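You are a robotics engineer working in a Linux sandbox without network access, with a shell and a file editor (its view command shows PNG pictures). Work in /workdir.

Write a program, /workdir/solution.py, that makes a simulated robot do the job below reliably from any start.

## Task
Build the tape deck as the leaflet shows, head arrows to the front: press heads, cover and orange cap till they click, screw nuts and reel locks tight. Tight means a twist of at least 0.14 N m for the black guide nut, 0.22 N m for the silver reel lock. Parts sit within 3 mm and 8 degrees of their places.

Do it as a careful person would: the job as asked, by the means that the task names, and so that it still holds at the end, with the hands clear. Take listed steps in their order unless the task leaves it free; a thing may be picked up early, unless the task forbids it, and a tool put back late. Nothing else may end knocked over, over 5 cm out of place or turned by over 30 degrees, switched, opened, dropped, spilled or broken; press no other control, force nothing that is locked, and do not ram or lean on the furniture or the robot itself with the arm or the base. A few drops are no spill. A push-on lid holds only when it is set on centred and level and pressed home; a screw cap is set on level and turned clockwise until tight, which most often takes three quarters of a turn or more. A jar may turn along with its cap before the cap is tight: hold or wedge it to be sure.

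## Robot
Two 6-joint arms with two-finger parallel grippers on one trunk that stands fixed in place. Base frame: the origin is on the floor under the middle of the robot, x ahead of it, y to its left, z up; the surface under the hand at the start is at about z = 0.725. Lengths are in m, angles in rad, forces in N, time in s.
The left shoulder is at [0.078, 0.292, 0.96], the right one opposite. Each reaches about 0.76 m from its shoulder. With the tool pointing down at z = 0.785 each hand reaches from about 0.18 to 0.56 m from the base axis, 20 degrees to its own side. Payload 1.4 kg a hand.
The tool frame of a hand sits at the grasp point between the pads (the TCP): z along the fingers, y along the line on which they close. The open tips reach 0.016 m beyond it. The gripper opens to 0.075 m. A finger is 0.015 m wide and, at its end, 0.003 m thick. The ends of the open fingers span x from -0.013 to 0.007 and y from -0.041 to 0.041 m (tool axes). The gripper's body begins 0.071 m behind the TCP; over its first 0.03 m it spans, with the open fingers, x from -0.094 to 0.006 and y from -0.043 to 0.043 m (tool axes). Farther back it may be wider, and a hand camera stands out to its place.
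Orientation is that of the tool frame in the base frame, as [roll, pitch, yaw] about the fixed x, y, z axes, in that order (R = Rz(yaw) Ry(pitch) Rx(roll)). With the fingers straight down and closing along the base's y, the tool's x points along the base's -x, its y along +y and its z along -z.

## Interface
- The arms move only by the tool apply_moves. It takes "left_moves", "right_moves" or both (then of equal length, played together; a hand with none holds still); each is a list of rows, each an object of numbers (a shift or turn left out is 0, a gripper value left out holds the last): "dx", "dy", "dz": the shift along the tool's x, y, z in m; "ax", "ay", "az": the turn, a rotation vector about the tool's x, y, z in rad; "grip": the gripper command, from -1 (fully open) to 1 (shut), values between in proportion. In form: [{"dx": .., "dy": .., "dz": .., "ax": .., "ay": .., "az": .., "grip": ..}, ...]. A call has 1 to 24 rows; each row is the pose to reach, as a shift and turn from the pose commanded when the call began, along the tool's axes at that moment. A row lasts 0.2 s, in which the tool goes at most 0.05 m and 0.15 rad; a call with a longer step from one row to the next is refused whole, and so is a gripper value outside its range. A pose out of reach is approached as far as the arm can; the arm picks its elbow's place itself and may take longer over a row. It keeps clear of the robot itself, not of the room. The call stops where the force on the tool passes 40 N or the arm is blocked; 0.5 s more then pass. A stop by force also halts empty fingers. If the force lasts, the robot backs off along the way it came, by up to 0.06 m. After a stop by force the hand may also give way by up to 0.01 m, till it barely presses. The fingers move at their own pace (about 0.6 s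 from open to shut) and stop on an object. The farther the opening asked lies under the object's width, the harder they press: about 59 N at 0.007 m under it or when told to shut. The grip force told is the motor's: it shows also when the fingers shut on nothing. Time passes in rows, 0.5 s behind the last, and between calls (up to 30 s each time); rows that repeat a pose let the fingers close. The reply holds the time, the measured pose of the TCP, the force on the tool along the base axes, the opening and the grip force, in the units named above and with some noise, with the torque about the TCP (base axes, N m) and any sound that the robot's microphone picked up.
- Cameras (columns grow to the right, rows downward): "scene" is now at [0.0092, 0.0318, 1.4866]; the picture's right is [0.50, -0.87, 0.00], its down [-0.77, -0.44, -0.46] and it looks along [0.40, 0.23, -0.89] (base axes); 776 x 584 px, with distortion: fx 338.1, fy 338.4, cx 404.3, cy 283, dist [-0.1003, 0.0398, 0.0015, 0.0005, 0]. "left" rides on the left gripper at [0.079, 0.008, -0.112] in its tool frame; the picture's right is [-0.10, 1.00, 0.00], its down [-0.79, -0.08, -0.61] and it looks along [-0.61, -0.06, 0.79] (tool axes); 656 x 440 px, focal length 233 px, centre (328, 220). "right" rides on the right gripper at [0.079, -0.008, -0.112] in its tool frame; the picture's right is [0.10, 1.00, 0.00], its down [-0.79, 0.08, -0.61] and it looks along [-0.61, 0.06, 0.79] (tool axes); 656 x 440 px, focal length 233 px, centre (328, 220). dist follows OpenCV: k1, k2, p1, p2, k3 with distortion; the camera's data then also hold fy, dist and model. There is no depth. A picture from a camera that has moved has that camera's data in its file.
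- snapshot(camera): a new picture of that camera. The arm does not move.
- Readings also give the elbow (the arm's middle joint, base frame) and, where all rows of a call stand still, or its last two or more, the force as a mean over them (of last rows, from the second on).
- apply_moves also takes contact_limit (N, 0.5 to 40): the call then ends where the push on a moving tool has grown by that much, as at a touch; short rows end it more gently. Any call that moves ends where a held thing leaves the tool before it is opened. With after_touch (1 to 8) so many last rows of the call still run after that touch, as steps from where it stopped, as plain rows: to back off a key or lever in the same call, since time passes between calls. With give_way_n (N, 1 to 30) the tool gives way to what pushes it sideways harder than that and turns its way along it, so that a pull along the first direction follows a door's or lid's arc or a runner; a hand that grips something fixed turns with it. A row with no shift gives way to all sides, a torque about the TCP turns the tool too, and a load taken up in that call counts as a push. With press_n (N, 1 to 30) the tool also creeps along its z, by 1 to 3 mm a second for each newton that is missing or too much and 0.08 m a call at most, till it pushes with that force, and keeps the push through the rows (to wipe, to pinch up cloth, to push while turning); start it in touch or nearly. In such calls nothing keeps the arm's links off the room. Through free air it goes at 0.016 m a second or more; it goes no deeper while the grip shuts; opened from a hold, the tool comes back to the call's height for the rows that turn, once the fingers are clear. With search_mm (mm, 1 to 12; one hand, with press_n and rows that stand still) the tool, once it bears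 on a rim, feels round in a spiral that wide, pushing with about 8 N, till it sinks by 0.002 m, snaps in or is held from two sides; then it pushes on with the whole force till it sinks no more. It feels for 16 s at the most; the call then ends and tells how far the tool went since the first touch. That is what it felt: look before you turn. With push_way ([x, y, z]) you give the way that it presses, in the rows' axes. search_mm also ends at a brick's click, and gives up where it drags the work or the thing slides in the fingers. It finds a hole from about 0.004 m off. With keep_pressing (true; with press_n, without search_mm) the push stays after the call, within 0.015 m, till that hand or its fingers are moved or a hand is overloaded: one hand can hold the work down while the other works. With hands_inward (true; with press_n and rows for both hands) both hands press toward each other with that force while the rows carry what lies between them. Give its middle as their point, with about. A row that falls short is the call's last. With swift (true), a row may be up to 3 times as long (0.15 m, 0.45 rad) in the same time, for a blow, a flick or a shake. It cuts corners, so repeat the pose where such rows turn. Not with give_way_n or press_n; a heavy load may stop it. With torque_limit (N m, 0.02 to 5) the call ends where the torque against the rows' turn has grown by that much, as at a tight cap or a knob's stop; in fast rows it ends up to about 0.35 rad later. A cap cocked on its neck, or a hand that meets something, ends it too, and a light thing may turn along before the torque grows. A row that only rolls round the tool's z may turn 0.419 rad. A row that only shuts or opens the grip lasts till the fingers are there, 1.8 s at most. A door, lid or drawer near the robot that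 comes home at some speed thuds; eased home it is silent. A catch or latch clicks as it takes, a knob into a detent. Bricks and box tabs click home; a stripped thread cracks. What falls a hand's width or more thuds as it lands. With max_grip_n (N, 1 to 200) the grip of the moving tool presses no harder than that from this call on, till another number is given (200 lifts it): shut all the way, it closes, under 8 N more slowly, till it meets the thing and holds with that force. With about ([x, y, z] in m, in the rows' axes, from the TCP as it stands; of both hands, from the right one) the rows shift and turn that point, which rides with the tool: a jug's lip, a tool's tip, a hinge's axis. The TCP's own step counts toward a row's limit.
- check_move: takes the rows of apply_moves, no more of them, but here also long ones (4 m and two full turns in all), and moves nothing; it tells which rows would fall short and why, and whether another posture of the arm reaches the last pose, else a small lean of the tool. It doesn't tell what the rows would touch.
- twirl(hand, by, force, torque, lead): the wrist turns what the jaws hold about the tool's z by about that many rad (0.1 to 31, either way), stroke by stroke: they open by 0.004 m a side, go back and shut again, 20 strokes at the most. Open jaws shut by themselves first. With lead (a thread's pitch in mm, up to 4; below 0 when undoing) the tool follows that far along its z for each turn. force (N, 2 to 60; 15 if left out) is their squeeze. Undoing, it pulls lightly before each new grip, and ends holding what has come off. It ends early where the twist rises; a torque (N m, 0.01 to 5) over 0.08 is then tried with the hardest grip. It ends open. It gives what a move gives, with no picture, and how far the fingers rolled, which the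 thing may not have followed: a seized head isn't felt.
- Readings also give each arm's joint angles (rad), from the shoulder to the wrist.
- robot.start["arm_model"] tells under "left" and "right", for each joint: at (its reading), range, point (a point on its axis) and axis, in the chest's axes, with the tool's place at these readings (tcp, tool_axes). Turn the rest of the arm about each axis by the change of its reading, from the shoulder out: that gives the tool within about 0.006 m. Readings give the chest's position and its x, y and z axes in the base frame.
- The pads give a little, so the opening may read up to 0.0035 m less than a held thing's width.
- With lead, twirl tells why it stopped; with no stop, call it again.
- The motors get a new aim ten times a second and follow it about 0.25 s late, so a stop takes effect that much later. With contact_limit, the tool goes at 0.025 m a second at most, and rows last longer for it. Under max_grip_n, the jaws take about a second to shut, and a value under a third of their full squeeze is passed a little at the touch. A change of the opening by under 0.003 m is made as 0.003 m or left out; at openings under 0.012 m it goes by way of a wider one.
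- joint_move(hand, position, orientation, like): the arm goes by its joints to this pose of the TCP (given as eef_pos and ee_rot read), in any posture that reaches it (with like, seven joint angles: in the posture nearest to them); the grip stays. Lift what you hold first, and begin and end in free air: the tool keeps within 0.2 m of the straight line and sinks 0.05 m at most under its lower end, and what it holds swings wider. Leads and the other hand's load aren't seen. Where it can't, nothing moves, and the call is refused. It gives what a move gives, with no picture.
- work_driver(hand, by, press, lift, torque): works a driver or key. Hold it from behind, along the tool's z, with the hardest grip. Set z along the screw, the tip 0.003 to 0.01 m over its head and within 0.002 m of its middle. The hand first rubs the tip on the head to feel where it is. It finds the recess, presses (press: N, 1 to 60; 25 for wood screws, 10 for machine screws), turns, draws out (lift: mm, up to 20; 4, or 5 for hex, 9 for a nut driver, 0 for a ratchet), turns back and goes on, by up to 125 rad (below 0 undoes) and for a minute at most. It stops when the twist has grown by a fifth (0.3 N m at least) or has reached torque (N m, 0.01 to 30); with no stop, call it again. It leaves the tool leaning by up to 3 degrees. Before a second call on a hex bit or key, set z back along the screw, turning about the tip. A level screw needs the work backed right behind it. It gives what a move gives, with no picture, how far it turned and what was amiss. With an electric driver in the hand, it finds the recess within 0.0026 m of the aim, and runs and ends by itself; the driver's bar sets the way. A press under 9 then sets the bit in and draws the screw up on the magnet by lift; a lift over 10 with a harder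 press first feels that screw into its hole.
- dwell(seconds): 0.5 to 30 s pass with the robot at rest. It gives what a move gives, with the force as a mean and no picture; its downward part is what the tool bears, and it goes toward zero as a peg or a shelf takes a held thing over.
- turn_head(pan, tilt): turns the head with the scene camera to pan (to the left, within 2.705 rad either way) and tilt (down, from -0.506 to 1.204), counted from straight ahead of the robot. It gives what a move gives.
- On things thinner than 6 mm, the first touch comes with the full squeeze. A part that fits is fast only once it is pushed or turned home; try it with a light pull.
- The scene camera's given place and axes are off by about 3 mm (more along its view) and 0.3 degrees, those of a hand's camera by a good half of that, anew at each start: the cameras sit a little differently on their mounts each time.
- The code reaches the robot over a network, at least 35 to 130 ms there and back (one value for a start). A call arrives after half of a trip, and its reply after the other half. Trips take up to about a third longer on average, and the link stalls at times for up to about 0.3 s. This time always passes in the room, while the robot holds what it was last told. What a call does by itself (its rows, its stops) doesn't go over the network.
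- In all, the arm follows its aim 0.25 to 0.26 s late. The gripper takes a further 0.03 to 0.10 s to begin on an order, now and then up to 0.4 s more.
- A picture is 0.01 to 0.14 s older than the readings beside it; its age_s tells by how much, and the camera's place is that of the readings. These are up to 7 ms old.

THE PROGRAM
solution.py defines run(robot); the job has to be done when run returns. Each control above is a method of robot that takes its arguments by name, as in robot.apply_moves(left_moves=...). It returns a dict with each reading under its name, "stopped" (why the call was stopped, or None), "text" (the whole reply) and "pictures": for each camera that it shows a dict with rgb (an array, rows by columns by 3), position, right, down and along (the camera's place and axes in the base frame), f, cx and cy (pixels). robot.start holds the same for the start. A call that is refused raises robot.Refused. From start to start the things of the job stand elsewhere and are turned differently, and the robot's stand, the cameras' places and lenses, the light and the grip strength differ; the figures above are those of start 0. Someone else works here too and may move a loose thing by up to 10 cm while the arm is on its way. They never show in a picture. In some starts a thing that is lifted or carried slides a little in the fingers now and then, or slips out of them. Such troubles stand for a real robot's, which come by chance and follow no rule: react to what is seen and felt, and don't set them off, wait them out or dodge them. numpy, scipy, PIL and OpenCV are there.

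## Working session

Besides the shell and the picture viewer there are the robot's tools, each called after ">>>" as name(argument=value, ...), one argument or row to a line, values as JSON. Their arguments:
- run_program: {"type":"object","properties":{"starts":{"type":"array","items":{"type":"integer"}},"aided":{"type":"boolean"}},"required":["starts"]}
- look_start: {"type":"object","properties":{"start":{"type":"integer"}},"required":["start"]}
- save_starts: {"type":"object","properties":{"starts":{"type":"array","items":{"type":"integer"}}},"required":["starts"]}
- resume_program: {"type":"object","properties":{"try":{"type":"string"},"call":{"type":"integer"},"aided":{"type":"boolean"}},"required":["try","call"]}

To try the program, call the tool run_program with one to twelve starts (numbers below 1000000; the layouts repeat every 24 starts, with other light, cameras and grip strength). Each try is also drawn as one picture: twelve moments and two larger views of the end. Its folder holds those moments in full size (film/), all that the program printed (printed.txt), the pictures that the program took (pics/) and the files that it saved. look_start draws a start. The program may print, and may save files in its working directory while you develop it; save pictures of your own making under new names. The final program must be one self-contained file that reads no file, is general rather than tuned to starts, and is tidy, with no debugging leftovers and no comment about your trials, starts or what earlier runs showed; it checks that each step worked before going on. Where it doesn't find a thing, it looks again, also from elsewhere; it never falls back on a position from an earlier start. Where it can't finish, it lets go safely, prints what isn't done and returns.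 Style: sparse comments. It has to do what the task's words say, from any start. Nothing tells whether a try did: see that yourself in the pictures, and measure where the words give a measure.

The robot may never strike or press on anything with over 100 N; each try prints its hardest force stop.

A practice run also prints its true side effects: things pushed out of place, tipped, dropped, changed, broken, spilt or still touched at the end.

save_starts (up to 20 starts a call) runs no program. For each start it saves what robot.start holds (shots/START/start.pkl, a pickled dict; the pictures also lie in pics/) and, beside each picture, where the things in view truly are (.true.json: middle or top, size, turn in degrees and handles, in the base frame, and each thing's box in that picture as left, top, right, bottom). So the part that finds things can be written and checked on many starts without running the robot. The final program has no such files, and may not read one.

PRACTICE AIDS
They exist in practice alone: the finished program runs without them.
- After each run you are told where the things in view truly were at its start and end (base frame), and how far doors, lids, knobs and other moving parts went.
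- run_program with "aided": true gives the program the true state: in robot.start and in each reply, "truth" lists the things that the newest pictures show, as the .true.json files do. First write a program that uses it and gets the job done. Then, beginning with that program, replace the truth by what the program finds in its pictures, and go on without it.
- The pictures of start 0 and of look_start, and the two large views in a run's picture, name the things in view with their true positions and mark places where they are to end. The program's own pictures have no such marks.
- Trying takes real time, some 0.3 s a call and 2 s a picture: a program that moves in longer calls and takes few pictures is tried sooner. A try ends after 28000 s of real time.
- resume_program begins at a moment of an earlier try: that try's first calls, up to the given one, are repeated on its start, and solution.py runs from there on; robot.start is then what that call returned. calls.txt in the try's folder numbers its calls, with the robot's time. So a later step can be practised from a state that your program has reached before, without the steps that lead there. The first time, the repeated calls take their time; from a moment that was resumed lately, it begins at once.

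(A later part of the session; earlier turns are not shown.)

>>> run_program(
  starts=[2,3,11],
  aided=true,
)

```text
start 2: the program ran to its end; ended at 844 s after 336 calls; force stops 0; side effects: none; picture: runs/018_start2/film.png
truly, at the start (base frame, m): bare tape deck middle [0.51, 0.27, 0.784], turned -90.0 degrees; brass spacer middle [0.408, 0.706, 0.73], turned 107.0 degrees; guide roller middle [0.348, 0.506, 0.738], turned 94.0 degrees; brass spacer middle [0.314, 0.059, 0.73], turned 112.0 degrees; guide roller middle [0.352, -0.111, 0.733], turned 88.0 degrees; capstan sleeve middle [0.453, 0.058, 0.748], turned -90.0 degrees; rubber pinch roller middle [0.453, 0.007, 0.744], turned -90.0 degrees; full silver reel middle [0.605, 0.538, 0.748], turned -90.0 degrees; empty gold reel middle [0.605, 0.002, 0.748], turned -90.0 degrees; black guide nut middle [0.398, 0.591, 0.743], turned -90.0 degrees; silver reel lock middle [0.455, 0.592, 0.744], turned -90.0 degrees; black guide nut middle [0.398, -0.051, 0.743], turned -90.0 degrees; silver reel lock middle [0.455, -0.052, 0.744], turned -90.0 degrees; black erase head middle [0.51, 0.537, 0.747], turned -78.0 degrees; red record head middle [0.51, 0.589, 0.747], turned -105.0 degrees; green playback head middle [0.51, 0.485, 0.747], turned -82.0 degrees
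truly, at the end (base frame, m): bare tape deck middle [0.51, 0.27, 0.784], turned -90.0 degrees; brass spacer middle [0.408, 0.706, 0.73], turned 107.0 degrees; guide roller middle [0.348, 0.506, 0.738], turned 94.0 degrees; brass spacer middle [0.314, 0.059, 0.73], turned 112.0 degrees; guide roller middle [0.352, -0.111, 0.733], turned 88.0 degrees; capstan sleeve middle [0.453, 0.058, 0.748], turned -90.0 degrees; rubber pinch roller middle [0.453, 0.007, 0.744], turned -90.0 degrees; full silver reel middle [0.605, 0.538, 0.748], turned -90.0 degrees; empty gold reel middle [0.605, 0.002, 0.748], turned -90.0 degrees; black guide nut middle [0.398, 0.591, 0.743], turned -90.0 degrees; silver reel lock middle [0.455, 0.592, 0.744], turned -90.0 degrees; black guide nut middle [0.398, -0.051, 0.743], turned -90.0 degrees; silver reel lock middle [0.455, -0.052, 0.744], turned -90.0 degrees; black erase head middle [0.44, 0.33, 0.804], turned -91.0 degrees; red record head middle [0.44, 0.3, 0.803], turned -90.0 degrees; green playback head middle [0.44, 0.27, 0.804], turned -90.0 degrees
head cover: stopped in row 8 (left hand): the held thing left the tool; the commanded pose is now the measured one
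head cover: it is not to be found
head cover: it is not to be found
head cover: the fingers do not get a good hold of it
head cover: the fingers do not get a good hold of it
head cover: the fingers do not get a good hold of it
Stopped: the head cover has failed 6 times
todo 14

start 3: the program ran to its end; ended at 459 s after 198 calls; force stops 0; side effects: none; picture: runs/018_start3/film.png
truly, at the start (base frame, m): bare tape deck middle [0.51, 0.27, 0.784], turned -90.0 degrees; brass spacer middle [0.359, 0.599, 0.73], turned 143.0 degrees; guide roller middle [0.315, 0.643, 0.733], turned 24.0 degrees; brass spacer middle [0.374, 0.057, 0.742], turned 159.0 degrees; guide roller middle [0.342, -0.031, 0.733], turned -35.0 degrees; capstan sleeve middle [0.655, 0.094, 0.748], turned 96.0 degrees; rubber pinch roller middle [0.453, 0.007, 0.744], turned -90.0 degrees; full silver reel middle [0.605, 0.538, 0.748], turned -90.0 degrees; empty gold reel middle [0.605, 0.002, 0.748], turned -90.0 degrees; black guide nut middle [0.398, 0.591, 0.743], turned -90.0 degrees; silver reel lock middle [0.455, 0.592, 0.744], turned -90.0 degrees; black guide nut middle [0.407, -0.041, 0.743], turned -105.0 degrees; silver reel lock middle [0.455, -0.052, 0.744], turned -90.0 degrees; black erase head middle [0.51, 0.537, 0.747], turned -78.0 degrees; red record head middle [0.51, 0.589, 0.747], turned -105.0 degrees; green playback head middle [0.505, 0.472, 0.747], turned 89.0 degrees
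truly, at the end (base frame, m): bare tape deck middle [0.51, 0.27, 0.784], turned -90.0 degrees; brass spacer middle [0.359, 0.599, 0.73], turned 143.0 degrees; guide roller middle [0.315, 0.643, 0.733], turned 24.0 degrees; brass spacer middle [0.374, 0.057, 0.742], turned 159.0 degrees; guide roller middle [0.342, -0.031, 0.733], turned -35.0 degrees; capstan sleeve middle [0.655, 0.094, 0.748], turned 96.0 degrees; rubber pinch roller middle [0.453, 0.007, 0.744], turned -90.0 degrees; full silver reel middle [0.605, 0.538, 0.748], turned -90.0 degrees; empty gold reel middle [0.605, 0.002, 0.748], turned -90.0 degrees; black guide nut middle [0.398, 0.591, 0.743], turned -90.0 degrees; silver reel lock middle [0.455, 0.592, 0.744], turned -90.0 degrees; black guide nut middle [0.407, -0.041, 0.743], turned -105.0 degrees; silver reel lock middle [0.455, -0.052, 0.744], turned -90.0 degrees; head cover middle [0.44, 0.3, 0.807], turned -90.0 degrees; orange roller cap middle [0.453, 0.51, 0.743], turned -90.0 degrees
capstan sleeve: it is not between the fingers
capstan sleeve: it is not between the fingers
capstan sleeve: it is not between the fingers
capstan sleeve: it is not between the fingers
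capstan sleeve: it is not between the fingers
capstan sleeve: it is not between the fingers
Stopped: the capstan sleeve has failed 6 times
todo 13

start 11: the program ran to its end; ended at 967 s after 401 calls; force stops 0; side effects: none; picture: runs/018_start11/film.png
truly, at the start (base frame, m): bare tape deck middle [0.491, 0.364, 0.782], turned 0.0 degrees; brass spacer middle [0.308, 0.518, 0.73], turned 2.0 degrees; guide roller middle [0.302, 0.657, 0.733], turned 51.0 degrees; brass spacer middle [0.274, 0.132, 0.73], turned -105.0 degrees; guide roller middle [0.347, 0.155, 0.733], turned 81.0 degrees; capstan sleeve middle [0.453, 0.108, 0.748], turned -90.0 degrees; rubber pinch roller middle [0.457, 0.151, 0.744], turned 116.0 degrees; full silver reel middle [0.605, 0.588, 0.748], turned -90.0 degrees; empty gold reel middle [0.605, 0.052, 0.748], turned -90.0 degrees; black guide nut middle [0.398, 0.641, 0.743], turned -90.0 degrees; silver reel lock middle [0.455, 0.642, 0.744], turned -90.0 degrees; black guide nut middle [0.398, -0.001, 0.743], turned -90.0 degrees; silver reel lock middle [0.455, -0.002, 0.744], turned -90.0 degrees; black erase head middle [0.51, 0.587, 0.747], turned -78.0 degrees; red record head middle [0.51, 0.639, 0.747], turned -105.0 degrees; green playback head middle [0.51, 0.535, 0.747], turned -82.0 degrees
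truly, at the end (base frame, m): bare tape deck middle [0.491, 0.364, 0.782], turned 0.0 degrees; brass spacer middle [0.308, 0.518, 0.73], turned 2.0 degrees; guide roller middle [0.302, 0.657, 0.733], turned 51.0 degrees; brass spacer middle [0.274, 0.132, 0.73], turned -105.0 degrees; guide roller middle [0.347, 0.155, 0.733], turned 81.0 degrees; capstan sleeve middle [0.453, 0.108, 0.748], turned -90.0 degrees; rubber pinch roller middle [0.457, 0.151, 0.744], turned 116.0 degrees; full silver reel middle [0.605, 0.588, 0.748], turned -90.0 degrees; empty gold reel middle [0.605, 0.052, 0.748], turned -90.0 degrees; black guide nut middle [0.398, 0.641, 0.743], turned -90.0 degrees; silver reel lock middle [0.455, 0.642, 0.744], turned -90.0 degrees; black guide nut middle [0.398, -0.001, 0.743], turned -90.0 degrees; silver reel lock middle [0.455, -0.002, 0.744], turned -90.0 degrees; black erase head middle [0.431, 0.294, 0.801], turned -1.0 degrees; red record head middle [0.461, 0.294, 0.801], turned -2.0 degrees; green playback head middle [0.491, 0.294, 0.801], turned -1.0 degrees
head cover: stopped in row 8 (left hand): the held thing left the tool; the commanded pose is now the measured one
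head cover: the fingers do not get a good hold of it
head cover: the fingers do not get a good hold of it
head cover: the fingers do not get a good hold of it
head cover: the fingers do not get a good hold of it
head cover: the fingers do not get a good hold of it
Stopped: the head cover has failed 6 times
todo 14
```

```bash
cd /workdir && ls && wc -l src/*.py && cat src/60_job.py
```

```text
build.sh
cal.pkl
calib_data.py
core.py
dev
dm.py
dm2.py
dm3.py
geo.py
kfit.py
kin.py
mont.py
ortho.py
pics
runs
sfm.py
shots
solution.py
src
start0
t1.py
t2.py
tab.py
v
  133 src/10_base.py
  287 src/20_models.py
  181 src/30_vision.py
  149 src/35_search.py
  325 src/40_arm.py
  173 src/45_plan.py
  257 src/50_look.py
  367 src/60_job.py
 1872 total


# ---------------------------------------------------------------- the job

ATTEMPTS = 6
PECKS = [(0, 0), (0, 0), (1.2, 0), (-1.2, 0), (0, 1.2), (0, -1.2)]
HOVER = 6.  # how far over its pin a part is lined up
PRESENT = .27  # the score from which a part counts as seen on its pin
SPARE_TORQUE = .2  # the joints' friction shows in the torque reading, so that has to pass the leaflet's by this much


class Job(Workplace):
    def __init__(self, robot):
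        super().__init__(robot)
        self.clicked = None

    def holds(self, width):
        return -4.5 < self.arm.opening - width < 2

    def choose(self, step):
        if not any(part.kind is step.kind for part in self.loose()):
            self.survey([step.kind], self.lost.get(step.kind, self.arm.pose[:3, 3]))
        parts = [part for part in self.loose() if part.kind is step.kind]
        if not parts:
            raise Setback("it is not to be found")
        return min(parts, key=lambda part: norm(part.centre - self.seat(step)[:3, 3]) - 500 * (part.score > GOOD))

    def approach(self, step):
        """Brings the open hand above a part of the step's kind; gives the part, and where to take and put it."""
        part, looks = None, 0
        for _ in range(24):
            if part is None:
                part, looks = self.choose(step), 0
            planner = self.planner(part)
            plan = planner.holds(step)
            vantage = planner.vantage(plan[0].pose if plan else None)
            if vantage is None or looks > (4 if plan else 0):
                self.give_up(part)
                part = None
                continue
            way = twist(self.arm.pose, vantage)
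            if looks and norm(way[:3]) < 20 + 10 * (looks - 1) and norm(way[3:]) < .4 + .2 * (looks - 1):
                return part, *plan
            self.arm.jaws = plan[0].opening if plan else 40
            self.arm.travel(vantage, CRUISE)
            self.arm.glide(vantage)
            self.go()
            self.arm.learn()
            part, looks = self.inspect(part), looks + 1
        raise Setback("none is found that can be taken")

    def find_between_fingers(self, part, guess):
        """The part as the last picture shows it, unless the deck hides it."""
        if not self.view.shows(np.eye(4), part.centre[None], self.fixtures()).all():
            return part
        blockers = self.hand() + self.fixtures()
        part = refine(self.view, guess, blockers, self.footing(part)[2] - guess.low)
        if self.view.rate(part.kind.shape, part.pose[None], blockers)[1][0] < .3:
            raise Setback("it is not between the fingers")
        return part

    def straddle(self, part, take, touch):
        """Brings the open fingers round the part; a touch on the ground first tells their height."""
        arm, grip = self.arm, frame(-part.centre) @ take.pose
        tips = fingertips(take.pose, take.opening)
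        ground = self.ground().top(tips).max()
        lowered = gripper(take.opening).at(lift(take.pose, ground - tips[:, 2].min()))
        touch = touch and part.kind.radius < 30 and lowered.clearance(self.planner(part).things) > 3
        for k in range(4):
            wanted = frame(part.centre) @ grip
            arm.line(lift(wanted, 24), 12)
            arm.glide(lift(wanted, 24))
            if touch:
                part, touch = self.find_between_fingers(part, Part(part.kind, self.feel(ground) @ part.pose)), False
                continue
            arm.sink(24, 6)
            self.look()
            arm.learn()
            part = self.find_between_fingers(part, part)
            miss = twist(arm.pose, frame(part.centre) @ grip)[:3] @ spin(heading_of(grip))[:3, :3]
            if (np.abs(miss - (0, 0, .4)) < (2.2, 3, 1.6 + .3 * k)).all():
                break
        return part

    def pick(self, part, take):
        """Shuts the fingers on the part, again if they have come too high or too low on it, and lifts it."""
        arm, grip = self.arm, frame(-part.centre) @ take.pose
        clear = fingertips(take.pose, take.opening)[:, 2].min() - part.low
        arm.jaws = take.opening
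        arm.line(lift(take.pose, ABOVE))
        for k in range(4):
            part = self.straddle(part, Hold(frame(part.centre) @ grip, take.opening), k == 0)
            arm.fingers(0)
            self.go(max_grip_n=200)
            tips = fingertips(arm.pose, arm.opening)[:, 2].min() - part.low
            if self.holds(part.width(arm.pose)) and min(clear, 3.5) - 2.3 < tips < clear + 3.5:
                break
            arm.fingers(take.opening)
        else:
            raise Setback("the fingers do not get a good hold of it")
        self.forget(part)
        centred = frame(-put(inv(arm.pose), part.centre)[1] * arm.pose[:3, 1]) @ part.pose
        self.held = Part(part.kind, inv(self.camera) @ centred)
        self.taken = self.held.pose
        self.look()
        self.watch_load((1.5, .6, .5))
        self.taken = self.held.pose
        arm.line(lift(arm.goal, 25), 10)

    def release(self, opening):
        arm, self.held = self.arm, None
        arm.fingers(opening)
        arm.line(lift(arm.goal, np.clip(CRUISE + 30 - arm.goal[2, 3], 0, ABOVE)), 10)
        arm.wait(2)
        self.go()

    def set_down(self, place):
        """Lowers the held part on to the table and lets go."""
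        arm = self.arm
        if place.pose is None:
            raise Setback("there is no room to set it down")
        gap = put(place.pose @ inv(arm.pose), self.load.solids.points)[:, 2].min() - TABLE_Z
        arm.travel(lift(place.pose, 25), CRUISE)
        arm.glide(lift(place.pose, 25))
        arm.sink(29 + min(gap, 1.5), 4)
        self.go()
        part = self.load
        self.release(place.opening)
        self.lost[part.kind] = part.centre
        self.inspect(Part(part.kind, resting(part.kind, np.eye(4), np.array([*part.centre[:2], TABLE_Z]))))

    def fetch(self, step):
        """Takes the step's part so that it can be set on its place, and gives the hold for that."""
        for _ in range(5):
            part, take, place, direct = self.approach(step)
            self.pick(part, take)
            if direct:
                return place
            self.set_down(place)
        raise Setback("it does not come to stand upright")

    def line_up(self, step, turn, aside, shifts):
        """Steers the held part over its pin by sight."""
        arm, reach = self.arm, step.kind.radius if step.kind.turns else 0

        def wanted():
            return frame(aside) @ self.seat(step) @ spin(turn, (0, 0, step.pin + HOVER))

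        for k in range(6):
            arm.glide(wanted() @ inv(self.load.pose) @ arm.pose)
            self.look()
            arm.learn()
            self.watch_load(shifts)
            miss = twist(self.load.pose, wanted())
            if norm(miss[:2]) + reach * abs(miss[5]) < (.45 if step.fixing == "click" else .7) + .08 * k and miss[2] < 3:
                break

    def depth(self, step):
        """How far the held part is on its pin."""
        return step.pin - self.offset(step)[2]

    def aim_at_depth(self, step, depth, pace):
        """Aims straight up or down, at where the held part would be so far on its pin."""
        arm = self.arm
        arm.line(lift(arm.goal, arm.pose[2, 3] - arm.goal[2, 3] + self.depth(step) - depth), pace)

    def peck(self, step):
        self.arm.sink((7 if step.fixing else 10) - self.depth(step), 2.5)
        self.go()
        return self.depth(step)

    def click_home(self, step):
        """Presses harder and harder; tells whether the part has clicked."""
        arm = self.arm
        arm.heard = ""
        for force in (21, 27, 32):
            arm.press(self.load.centre, force)
            stopped = arm.go()
            if "snap" in arm.heard:
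                self.clicked = step
                return True
            if stopped or force > 25 and self.depth(step) < 1.5:
                break
        return False

    def start_thread(self, step):
        """Turns the part as far as the hand can go; tells whether it then holds against a light pull."""
        arm, foot = self.arm, self.seat(step)[:3, 3]
        headings = self.planner().free_headings(foot, step.kind.tips + 4, pitch_of(arm.pose), step.kind.size[0])
        span = np.clip(-arm.turn_to(headings[0]), 0, 3.3) if headings else 0
        arm.arc(foot, -span * UP, .14)
        self.aim_at_depth(step, -18, 4)
        arm.wait()
        self.go()
        if self.depth(step) > -7:
            arm.line(lift(arm.goal, -18), 9)
            return True
        arm.arc(foot, span * UP, .14)
        self.go()
        return False

    def lower(self, step):
        """Takes the part down its pin; tells whether it has come to its seat."""
        self.arm.sink(self.arm.goal[2, 3] - self.arm.pose[2, 3] + self.offset(step)[2] + 4, 5)
        self.go()
        if self.offset(step)[2] > 3:
            self.arm.press(self.load.centre, 8)
            self.go()
        return self.offset(step)[2] < 3.5

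    def set_on(self, step, place):
        """Gets the held part on to its pin: lowered to its seat, clicked home, or started on its thread."""
        arm, kind = self.arm, step.kind
        turn = yaw_of(inv(self.seat(step)) @ place.pose @ inv(arm.pose) @ self.load.pose)
        if kind.turns:
            turn = min(kind.turns, key=lambda other: abs(wrap(other - turn)))
        for _ in range(2):
            arm.travel(lift(self.seat(step) @ spin(turn), 58 - step.seat[2, 3]) @ inv(self.load.pose) @ arm.pose, CRUISE)
            arm.wait(2)
            if self.look():
                break
            self.orient()
        shifts = (.6, .4, .6)
        self.watch_load(shifts)
        self.aim_at_depth(step, -HOVER - 8, 12)
        for aside in PECKS:
            self.line_up(step, turn, put(spin(heading_of(arm.pose)), (*aside, 0)), shifts)
            depth = self.peck(step)
            rested = inv(self.camera) @ lift(self.load.pose, depth)
            if step.fixing is None:
                if depth > 5.5 and self.lower(step):
                    return
            elif depth > -2.5 and (self.click_home if step.fixing == "click" else self.start_thread)(step):
                return
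            self.aim_at_depth(step, -HOVER - 6, 8)
            arm.settle()
            if -7 < depth < 5.5:
                self.held.pose, self.taken, shifts = rested, rested, (1.5, .5, .2)
        self.go()
        raise Setback("it does not go on")

    def tighten(self, step, foot):
        """Twists the part in growing steps; tells whether it has come to bear well over the leaflet's torque."""
        for turn in np.arange(1.5, 6, .6) * DEG:
            self.arm.arc(foot, -turn * UP, turn / 2.5)
            if self.arm.go(max_grip_n=200):
                break
            if self.arm.torque[2] > step.torque + SPARE_TORQUE:
                return True
        return False

    def regrip(self, foot, heading, pitch, opening):
        """Lets go of a part on its thread, and takes it again from this heading."""
        arm = self.arm
        arm.fingers(opening)
        arm.settle()
        back = arm.turn_to(heading)
        arm.line(frame(foot) @ grasp_axis(4, heading - back, pitch), 8)
        arm.arc(foot, back * UP, .28)
        self.go(swift=True)
        arm.shake()
        arm.fingers(0)
        self.go(max_grip_n=25)

    def screw(self, step):
        arm, self.held, width = self.arm, None, step.kind.size[0]
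        planner, foot, opening = self.planner(), self.seat(step)[:3, 3], width + 22
        runs = {pitch: planner.free_headings(foot, 4, pitch, opening) for pitch in PITCHES[PITCHES >= 0]}
        pitch = max(runs, key=lambda pitch: min(len(runs[pitch]), 20) - 6 * pitch)
        if len(runs[pitch]) < 4:
            raise Setback("there is no room to turn it")
        headings = runs[pitch][max(0, len(runs[pitch]) - 20) // 2:][:20]
        span, stiff = headings[-1] - headings[0], False
        for _ in range(int(10 * 2 * np.pi / span)):
            self.regrip(foot, headings[-1], pitch, opening)
            if not self.holds(width):
                raise Setback("it has come off its thread")
            if stiff and self.tighten(step, foot):
                return self.release(opening)
            arm.goal = lift(arm.goal, -3)
            arm.arc(foot, -span * UP, .14)
            stiff = arm.go(torque_limit=.12, max_grip_n=25) or arm.torque[2] > .2
        raise Setback("it does not get tight")

    def finish(self, step):
        """Looks at the step's pin, and tells whether its part is there for good; one that sits amiss counts as loose."""
        self.look()
        part, kind = self.sitting(step), step.kind
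        if part.score < PRESENT:
            return False
        if step.fixing == "screw":
            self.screw(step)
            return True
        miss = twist(self.seat(step), part.pose)
        askew = min(abs(wrap(miss[5] - turn)) for turn in kind.turns) if kind.turns else 0
        if miss[2] < 3.5 and askew < 8 * DEG and (step.fixing is None or self.clicked is step):
            return True
        self.sightings.append(Part(kind, part.pose))
        return False

    def mount(self, step):
        self.clicked = None
        place = self.fetch(step)
        self.set_on(step, place)
        if step.fixing == "screw":
            return self.screw(step)
        self.release(place.opening)
        if not self.finish(step):
            self.lost[step.kind] = self.seat(step)[:3, 3]
            raise Setback("it does not sit on its place")

    def recover(self, step):
        """Gets the hand clear; what it still holds stays on its pin, or else goes on the table."""
        arm = self.arm
        arm.rows, arm.last, arm.goal = [], arm.linkage.angles(arm.aim), arm.pose
        holding = self.held and self.holds(self.load.width(arm.pose))
        if holding and (self.depth(step) < 0 or norm(self.offset(step)[:2]) > 4):
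            return self.set_down(self.planner().free_spot(pitch_of(arm.pose), arm.opening))
        if self.held:
            self.lost[step.kind] = self.load.centre
        self.release(arm.jaws or min(arm.opening + 15, 75))

    def resume(self, step):
        """After a setback: gets clear, and tells whether the step could be finished with a part already on its pin."""
        self.recover(step)
        overlook = self.planner().overlook(step)
        if overlook.pose is None:
            return False
        self.arm.jaws = overlook.opening
        self.arm.travel(overlook.pose, CRUISE)
        self.arm.wait(2)
        return self.finish(step)

    def carry_out(self, step):
        for attempt in range(ATTEMPTS):
            try:
                if not (attempt and self.resume(step)):
                    self.mount(step)
                return
            except Setback as setback:
                print(f"{step.kind.name}: {setback}")
        raise Setback(f"the {step.kind.name} has failed {ATTEMPTS} times")

    def build(self):
        self.orient()
        self.feel_deck()
        self.survey(KINDS)
        while self.todo:
            self.carry_out(self.todo[0])
            self.tick_off()

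    def withdraw(self):
        if self.arm:
            if self.todo:
                self.recover(self.todo[0])
            self.arm.park()
            self.go()


def run(robot):
    job = Job(robot)
    for stage in (job.build, job.withdraw):
        try:
            stage()
        except (Setback, robot.Refused) as trouble:
            print(f"Stopped: {trouble}")
    print("Not done: " + ", ".join(step.kind.name for step in job.todo) if job.todo else "The deck is built.")
```

```bash
cd /workdir && cat src/50_look.py src/45_plan.py
```

```text
# ---------------------------------------------------------------- what is where

GOOD = .45  # the score from which a part counts as recognised


class Workplace:
    """Keeps track of the deck, the loose parts and the part in the hand."""

    def __init__(self, robot):
        self.robot = robot
        self.arms = [Arm(robot, side) for side in ("left", "right")]
        self.arm = self.board = self.view = None
        self.todo, self.done = list(LEAFLET), []
        self.sightings, self.mistakes = [], []
        self.held = None  # the part in the fingers, in the camera's frame
        self.taken = None  # its pose when that was last known well
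        self.lost = {}  # where parts of a kind have left the fingers

    @property
    def deck(self):
        return self.arm.calibration.deck

    @property
    def camera(self):
        return self.arm.calibration.camera(self.arm.q)

    @property
    def load(self):
        return Part(self.held.kind, self.camera @ self.held.pose)

    def seat(self, step):
        return self.deck @ step.seat

    def offset(self, step):
        """Where the held part's foot is, from its place."""
        return self.load.pose[:3, 3] - self.seat(step)[:3, 3]

    def built(self):
        return sum((step.kind.shape.solids.at(self.seat(step)) for step in self.done), Solids())

    def hand(self):
        return gripper(self.arm.opening).at(self.arm.pose)

    def fixtures(self):
        return DECK.solids.at(self.deck) + self.built() + STAND.at(self.board) + BODY

    def ground(self):
        return TABLE + BOARD.solids.at(self.board)

    def needed(self, kind):
        return sum(step.kind is kind for step in self.todo) - bool(self.held and self.held.kind is kind)

    def loose(self):
        """The best sightings that agree with each other and with the leaflet's count."""
        parts = []
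        for part in sorted(self.sightings, key=lambda part: -part.merit):
            if (sum(other.kind is part.kind for other in parts) < self.needed(part.kind)
                    and not any(part.overlaps(other) for other in parts)):
                parts.append(part)
        return parts

    def missing(self, kinds):
        found = [part.kind for part in self.loose() if part.score > GOOD]
        return [kind for kind in kinds if found.count(kind) < self.needed(kind)]

    def forget(self, part):
        self.sightings = [other for other in self.sightings if not other.overlaps(part)]

    def give_up(self, part):
        self.forget(part)
        self.mistakes.append(part)

    def tick_off(self):
        self.done.append(self.todo.pop(0))
        pin = self.seat(self.done[-1])[:2, 3]
        self.sightings = [part for part in self.sightings if norm(part.centre[:2] - pin) > 10]

    def planner(self, part=None):
        others = [other.solids for other in self.loose() if part is None or not other.overlaps(part)]
        return Planner(self.arm, self.view, self.ground(), sum(others, self.fixtures()), part)

    def go(self, **options):
        stopped = self.arm.go(**options)
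        if stopped:
            raise Setback(stopped)

    def orient(self):
        """Finds the deck with the scene camera, and calibrates the nearer arm on it."""
        for arm in self.arms:
            arm.park()
            arm.go()
        for pan in (.5, 0, -.5, None):
            try:
                view = View(self.robot.snapshot(camera="scene")["pictures"]["scene"])
                deck = find_deck(view)
                board = find_board(view, deck)
                break
            except Setback:
                if pan is None:
                    raise
                self.robot.turn_head(pan=pan, tilt=1.)
        arm = self.arm = self.arm or self.arms[int(deck[1, 3] < 0)]
        self.board = spin(yaw_of(board), (*board[:2, 3], BOARD_Z))
        arm.calibration.deck = spin(yaw_of(deck), (*deck[:2, 3], DECK_Z))
        arm.calibration.forget()
        for k, (shift, heading) in enumerate([((-90, 0, 175), 0), ((-80, 60, 115), -50), ((-80, -60, 115), 50)]):
            arm.travel(frame(self.deck[:3, 3] + shift) @ tool_turn(heading * DEG, 10 * DEG), CRUISE)
            arm.wait(2)
            self.go()
            self.view = arm.snapshot()
            if k == 0:
                arm.calibration.saw(arm.q, lock_on(self.view, self.deck, arm.calibration.doubt(arm.q), self.hand()))
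                arm.calibration.forget()
                self.view.pose = self.camera
            if not self.align():
                raise Setback("the hand's camera does not find the deck")
            if k == 0:
                slate = DECK.faces["slate"][:, :3]
                slate = slate[self.view.shows(self.deck, slate, self.hand() + self.built())]
                arm.gain = SLATE / np.median(self.view.pick(self.view.rgb, self.deck, slate), axis=0)

    def align(self):
        """Corrects the calibration by the deck in the last picture; tells whether the deck showed."""
        calibration, q = self.arm.calibration, self.arm.q
        blockers = self.hand() + self.built() + (self.load.solids if self.held else Solids())
        doubt = calibration.doubt(q)
        fit = self.view.fit(DECK, self.deck, doubt, blockers)
        surprise = twist(self.deck, fit.pose)
        if fit.hits < 40 or fit.share < .6 or surprise @ np.linalg.solve(doubt, surprise) > 40:
            return False
        calibration.saw(q, fit)
        self.view.pose = self.camera
        return True

    def look(self):
        self.go()
        self.view = self.arm.snapshot()
        return self.align()

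    def feel(self, height):
        """Sinks after a glide until the fingertips rest on a surface of this height; gives the correction that makes."""
        arm = self.arm
        arm.sink(fingertips(arm.goal, arm.jaws)[:, 2].min() - height - 4, 7)
        arm.sink(11, 3)
        self.look()
        before, tips = arm.pose, fingertips(arm.pose, arm.opening)
        if abs(tips[:, 2].min() - height) < 5.5:
            arm.calibration.touched(arm.q, tips[tips[:, 2].argmin()], height, height > BOARD_Z + 5)
            self.view.pose = self.camera
        return arm.pose @ inv(before)

    def feel_deck(self):
        """A touch on the deck's bare middle tells how far the fingertips are from the camera."""
        above = frame(self.deck[:3, 3]) @ grasp_axis(20, 0, 20 * DEG)
        self.arm.jaws = 20
        self.arm.travel(above, CRUISE)
        self.arm.glide(above)
        self.feel(self.deck[2, 3])

    def footing(self, part):
        """The point that the part rests over."""
        ground = self.ground().top(part.centre[None])[0]
        return np.array([*part.centre[:2], ground if abs(ground - part.low) < 6 else part.low])

    def floor_plan(self):
        """A grid of points on whatever a part may lie on."""
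        xs, ys = np.arange(180, 740, 3.), self.board[1, 3] + np.arange(-600, 600, 3.)
        grid = np.stack(np.meshgrid(xs, ys, 0), -1)[:, :, 0]
        tops = (self.ground() + DECK.solids.at(self.deck) + self.built()).top(grid.reshape(-1, 3))
        grid[..., 2] = tops.reshape(grid.shape[:2])
        return grid

    def match(self, view, blockers, kind, spot, reach, fallen):
        """How a part of this kind fits in best near the spot; it counts as fallen only if that fits clearly better."""
        part = recognise(view, kind, spot, reach, blockers, kind.standing)
        if fallen and kind.fallen and part.score < .7:
            ledge = spot[2] > BOARD_Z + 5 or np.ptp(self.ground().top(spot + (kind.radius + reach) * circle(8))) > 5
            other = recognise(view, kind, spot, reach, blockers, kind.fallen + (kind.leaning if ledge else []))
            return other if other.score > 1.12 * part.score else part
        return part

    def scan(self, view, blockers, floor, kinds, thorough=False):
        blockers = sum((part.solids for part in self.loose() if thorough and part.score > GOOD), blockers)
        for kind in kinds:
            for by_colour in (True, False)[:1 + thorough]:
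                spots = [spot for spot in likely_spots(view, kind, floor, blockers, by_colour)
                         if spot[2] < BOARD_Z + 5 or kind in self.lost]
                for spot in spots[:5 if kind.turns or thorough else 9]:
                    part = self.match(view, blockers, kind, spot, max(12 if thorough else 7, kind.size[0] / 5), thorough)
                    if part.score > .25 and blockers.distance(part.centre[None]) > 3:
                        part.score *= .6 ** sum(other.kind is kind and other.overlaps(part) for other in self.mistakes)
                        self.sightings.append(part)

    def survey(self, kinds, near=None):
        """Looks over the table, each time where least is known, until these kinds of parts are found."""
        floor, planner = self.floor_plan(), self.planner()
        cells = floor[::8, ::8].reshape(-1, 3) + 8 * UP
        unknown = np.exp(-(norm(cells - self.board[:3, 3]) / 480) ** 4) * (1 + (cells[:, 2] > BOARD_Z))
        if near is not None:
            unknown = .2 * unknown + np.exp(-(norm((cells - near)[:, :2]) / 130) ** 2)
        unknown *= (cells[:, 2] < DECK_Z) | any(kind in self.lost for kind in kinds)
        lookouts = list(planner.lookouts(self.board[:3, 3]))
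        covers = np.array([planner.seen(T, cells, gripper(self.arm.opening).at(T) + self.fixtures())
                           * np.clip((400 - norm(cells - put(T, self.arm.calibration.lens()[:3, 3]))) / 80, 0, .9)
                           for T in lookouts])
        views = []
        for count in range(1, 15):
            k = (covers @ unknown).argmax()
            unknown = unknown * (1 - covers[k])
            covers[k] = 0
            self.arm.travel(lookouts[k], CRUISE)
            self.arm.wait(2)
            self.look()
            views.append((self.view, self.hand() + self.fixtures()))
            self.scan(*views[-1], floor, [kind for kind in KINDS if self.needed(kind)])
            while views and (near is not None or count >= 6):
                self.scan(*views.pop(), floor, self.missing(kinds), thorough=True)
            if not self.missing(kinds):
                break

    def inspect(self, part):
        """Replaces what was known of the part's surroundings by a close look; gives the part as it shows now."""
        self.look()
        view, blockers = self.view, self.hand() + self.fixtures()
        blockers = sum((other.solids for other in self.loose() if not other.overlaps(part)), blockers)
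        self.forget(part)
        spot = self.footing(part)
        guesses = [self.match(view, blockers, kind, spot, 12 if kind is part.kind else 8, kind is part.kind)
                   for kind in KINDS if self.needed(kind)]
        self.sightings += [guess for guess in guesses if guess.score > .3]
        for other in self.loose():
            if other.kind is part.kind and other.overlaps(part):
                return other
        self.mistakes.append(part)
        self.scan(view, blockers, self.floor_plan(), [part.kind])

    def watch_load(self, shifts):
        """Finds the held part between the fingers; the doubts are along the heading, across it and upwards."""
        kind, blockers = self.held.kind, self.hand() + self.fixtures()
        turns = (.5, 2, 3) if kind.turns else (.5, 1, .01) if self.load.upright else (.5, 2, 2)
        doubt, guesses = spread(shifts, turns, heading_of(self.arm.pose)), []
        for slide in (0, 4.5, -4.5, -9):
            pose = self.view.fit(kind.shape, lift(self.camera @ self.taken, slide), doubt, blockers, (4, 3, 2, 2)).pose
            score = self.view.score(kind.shape, pose[None], blockers)[0]
            guesses.append(Part(kind, inv(self.camera) @ pose, score / (1.5 if slide else 1)))
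        self.held = max(guesses, key=lambda guess: guess.score)

    def sitting(self, step):
        """The step's part as it shows on its pin in the last picture."""
        blockers, kind = self.hand() + self.built(), step.kind
        poses = np.array([self.seat(step) @ spin(turn, (0, 0, height))
                          for height in np.arange(0, step.pin) for turn in ((0, np.pi) if kind.turns else [0])])
        pose = poses[self.view.score(kind.shape, poses, blockers).argmax()]
        doubt = spread((.4, .4, 2), (.5, .5, 2 if kind.turns else .01))
        pose = self.view.fit(kind.shape, pose, doubt, blockers, (3, 2)).pose
        return Part(kind, pose, self.view.score(kind.shape, pose[None], blockers)[0])


# ---------------------------------------------------------------- planning

CRUISE = 880.  # the TCP's height on its way
ABOVE = 45.  # how far above its grip the hand looks at a part
HEADINGS = np.arange(0, 360, 15) * DEG
PITCHES = np.arange(-45, 51, 5) * DEG


def grasp(centre, low, heading, pitch):
    """The tool aims at the centre, with the lowest corner of its fingertips at the height low."""
    depth = (centre[2] - low - 7.5 * abs(np.sin(pitch))) / np.cos(pitch)
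    return frame(centre) @ tool_turn(heading, pitch) @ frame((0, 0, depth - 16))


def grasp_axis(low, heading, pitch):
    """A grasp of something that stands on the origin."""
    return grasp((low + 6 * np.cos(pitch) + 7.5 * abs(np.sin(pitch))) * UP, low, heading, pitch)


class Hold:
    """A pose of the tool, how wide its fingers are to open there, and how awkward that is."""

    def __init__(self, pose=None, opening=0., cost=np.inf):
        self.pose, self.opening, self.cost = pose, opening, cost


class Planner:
    """Chooses holds that the arm reaches with room to spare, and from which its camera sees the work."""

    def __init__(self, arm, view, ground, things, part=None):
        self.arm, self.view, self.ground, self.things, self.part = arm, view, ground, things, part
        self.deck, self.slack = arm.calibration.deck, 0

    def strain(self, T, rise=30.):
        q, lifted = (self.arm.calibration.reading(lift(T, height)) for height in (0, rise))
        room = min(leeway(q), leeway(lifted) + .06)
        return 3 / room + 4 * abs(q[5]) + 10 * abs(q[4]) + 3 * norm(q - self.arm.q) if room > .06 else np.inf

    def risk(self, T, opening):
        hand = (gripper(opening) + CAMERA_BOX).at(T)
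        gaps = np.array([hand.at(frame(4 * UP)).clearance(self.ground), hand.clearance(self.things) + self.slack])
        return (40 / gaps).sum() if gaps.min() > 1.5 else np.inf

    def seen(self, T, points, blockers):
        return self.view.moved(T @ self.arm.calibration.lens()).shows(np.eye(4), points, blockers)

    def part_unseen(self, T):
        points = self.part.centre + self.part.kind.size.min() / 3 * circle(6)
        return 60 * (~self.seen(lift(T, ABOVE), points, self.things)).mean()

    def vantage(self, T):
        """From where to look at the part before taking it with the tool at T, if that is known; None if out of reach."""
        if T is not None and self.part_unseen(T) <= 15:
            return lift(T, ABOVE)
        turn = tool_turn(self.arm.bearing(self.part.centre), 0) if T is None else T
        poses = [frame(self.part.centre) @ tool_turn(heading, pitch) for heading in HEADINGS for pitch in PITCHES]
        costs = [self.strain(A, ABOVE) for A in poses]
        costs = [cost + 5 * self.part_unseen(A) + self.risk(lift(A, ABOVE), 40) + 20 * norm(twist(turn, A)[3:])
                 if cost < np.inf else cost for cost, A in zip(costs, poses)]
        return lift(poses[np.argmin(costs)], ABOVE) if min(costs) < np.inf else None

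    def deck_unseen(self, T):
        points = put(self.deck, DECK.edges[::4, :3])
        points = points[norm(points - T[:3, 3]) < 200]
        return 600 / (self.seen(lift(T, 20), points, gripper(25).at(lift(T, 20))).sum() + 5)

    def best(self, poses, width, blindness=None):
        best = Hold()
        for strain, T in sorted(((self.strain(T), T) for T in poses), key=lambda pair: pair[0]):
            if strain >= best.cost - 15:
                break
            strain += blindness(T) if blindness else 0
            for margin in (18, 12, 7):
                if strain + 120 / margin < best.cost - 8:
                    cost = strain + 120 / margin + self.risk(T, width + margin)
                    if cost < best.cost:
                        best = Hold(T, width + margin, cost)
        return best

    def direct(self, step):
        """Holds that take the upright part and set it on its place."""
        kind, seat = step.kind, self.deck @ step.seat
        turns = [spin(turn) for turn in kind.turns or HEADINGS]
        sides = {0: 0}
        if kind.turns == [0]:
            sides = {90: 0, -90: 0, 0: 25, 180: 25}
        shifts = {(0, 0, 0): 0, (0, 0, 4): 20, (3.5, 0, 7): 80}
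        grips = [(abs(pitch) / DEG + sides[side] + shifts[shift], spin(side * DEG) @ frame(shift) @ grasp_axis(kind.tips, 0, pitch))
                 for pitch in PITCHES[PITCHES > -.3] for shift in shifts for side in sides
                 if kind.tips + shift[2] < kind.size[2] - 3]
        best = np.inf, None, None
        for extra, grip in sorted(grips, key=lambda pair: pair[0]):
            if extra + 60 < best[0]:
                width = self.part.width(self.part.pose @ grip)
                take = self.best([self.part.pose @ turn @ grip for turn in turns], width, self.part_unseen)
                if extra + take.cost + 30 < best[0]:
                    place = self.best([seat @ turn @ grip for turn in turns], width, self.deck_unseen)
                    if extra + take.cost + place.cost < best[0]:
                        best = extra + take.cost + place.cost, take, place
        return best[1:]

    def free_spot(self, pitch, width):
        """Where on the table a part can be set down."""
        spots = corners((270, 300), np.arange(-200, 201, 50), [TABLE_Z]) + self.arm.linkage.base * (0, 1, 0)
        room = np.array([self.things.distance(spot[None] + 12 * UP) for spot in spots])
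        spots = spots[room > min(70, .8 * room.max())]
        return self.best([frame(spot) @ grasp_axis(2, heading, pitch) for spot in spots for heading in HEADINGS[::2]],
                         width)

    def by_table(self):
        """Holds that take the part and set it down on the table, more upright than it was."""
        part, axis = self.part, self.part.pose[:3, 2]
        tilt = tilt_of(part.pose)
        if np.sin(tilt) > .3:
            headings = np.arctan2(axis[1], axis[0]) + HEADINGS[::6]
        else:
            headings = yaw_of(part.pose) + HEADINGS[::6 if part.kind.turns else 1]
        wanted = np.pi / 2 if tilt > 150 * DEG else 0
        toppling = np.arctan2(*part.kind.size[[0, 2]])
        spots = [self.free_spot(pitch, part.kind.size[0]) for pitch in PITCHES]
        best = np.inf, None, None
        for heading in headings:
            for pitch in PITCHES:
                for raised in (0, 4, 8):
                    low = max(part.low + 1.5, part.centre[2] - 13) + raised
                    T = grasp(part.centre + max(0, low + 8 - part.centre[2]) * UP, low, heading, pitch)
                    tilts = np.array([tilt_of(tool_turn(0, then) @ inv(T) @ part.pose) for then in PITCHES])
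                    misses = np.minimum(tilts, np.pi - tilts) if part.kind.reversible else np.abs(tilts - wanted)
                    costs = 300 * np.minimum(misses / toppling, 1) ** 2 + [spot.cost for spot in spots] + 8 * raised
                    if costs.min() + 25 < best[0] and part.width(T) < 55 and low < part.centre[2] + 3:
                        take = self.best([T], part.width(T), self.part_unseen)
                        if costs.min() + take.cost < best[0]:
                            best = costs.min() + take.cost, take, spots[costs.argmin()]
        return best[1:]

    def holds(self, step):
        """Where to take the part, where to put it, and whether that is its place; None if there is no way."""
        for self.slack in (0, 3, 6):
            take, place = self.direct(step) if self.part.upright else (None, None)
            if take and self.seen(take.pose, self.part.centre[None], self.things).all():
                return take, place, True
            take, place = (take, self.free_spot(pitch_of(take.pose), step.kind.size[0])) if take else self.by_table()
            if take:
                return take, place, False

    def overlook(self, step):
        """From where to look at a step's place."""
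        foot = lift(self.deck @ step.seat, ABOVE)[:3, 3]
        poses = [frame(foot) @ grasp_axis(step.kind.tips, heading, pitch)
                 for heading in HEADINGS[::2] for pitch in PITCHES[PITCHES >= 0][::2]]
        return self.best(poses, step.kind.size[:2].min(), self.deck_unseen)

    def free_headings(self, foot, low, pitch, opening):
        """The longest run of headings, counter-clockwise, through which the hand can turn about an upright axis."""
        runs = [[]]
        for heading in self.arm.bearing(foot) + np.arange(-130, 131, 10) * DEG:
            T = frame(foot) @ grasp_axis(low, heading, pitch)
            if self.strain(T, 0) + self.risk(T, opening) < 80:
                runs[-1].append(heading)
            else:
                runs.append([])
        return max(runs, key=len)

    def lookouts(self, middle):
        for point in corners((250, 360, 470, 580), middle[1] + np.arange(-450, 451, 75), [CRUISE]):
            for turn in (-1.2, -.6, 0, .6, 1.2):
                for pitch in (0, .25, .5, .7):
                    T = frame(point) @ tool_turn(self.arm.bearing(point) + turn, pitch)
                    if self.strain(T, 0) + self.risk(T, 75) < 45:
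                        yield T
                        break
```

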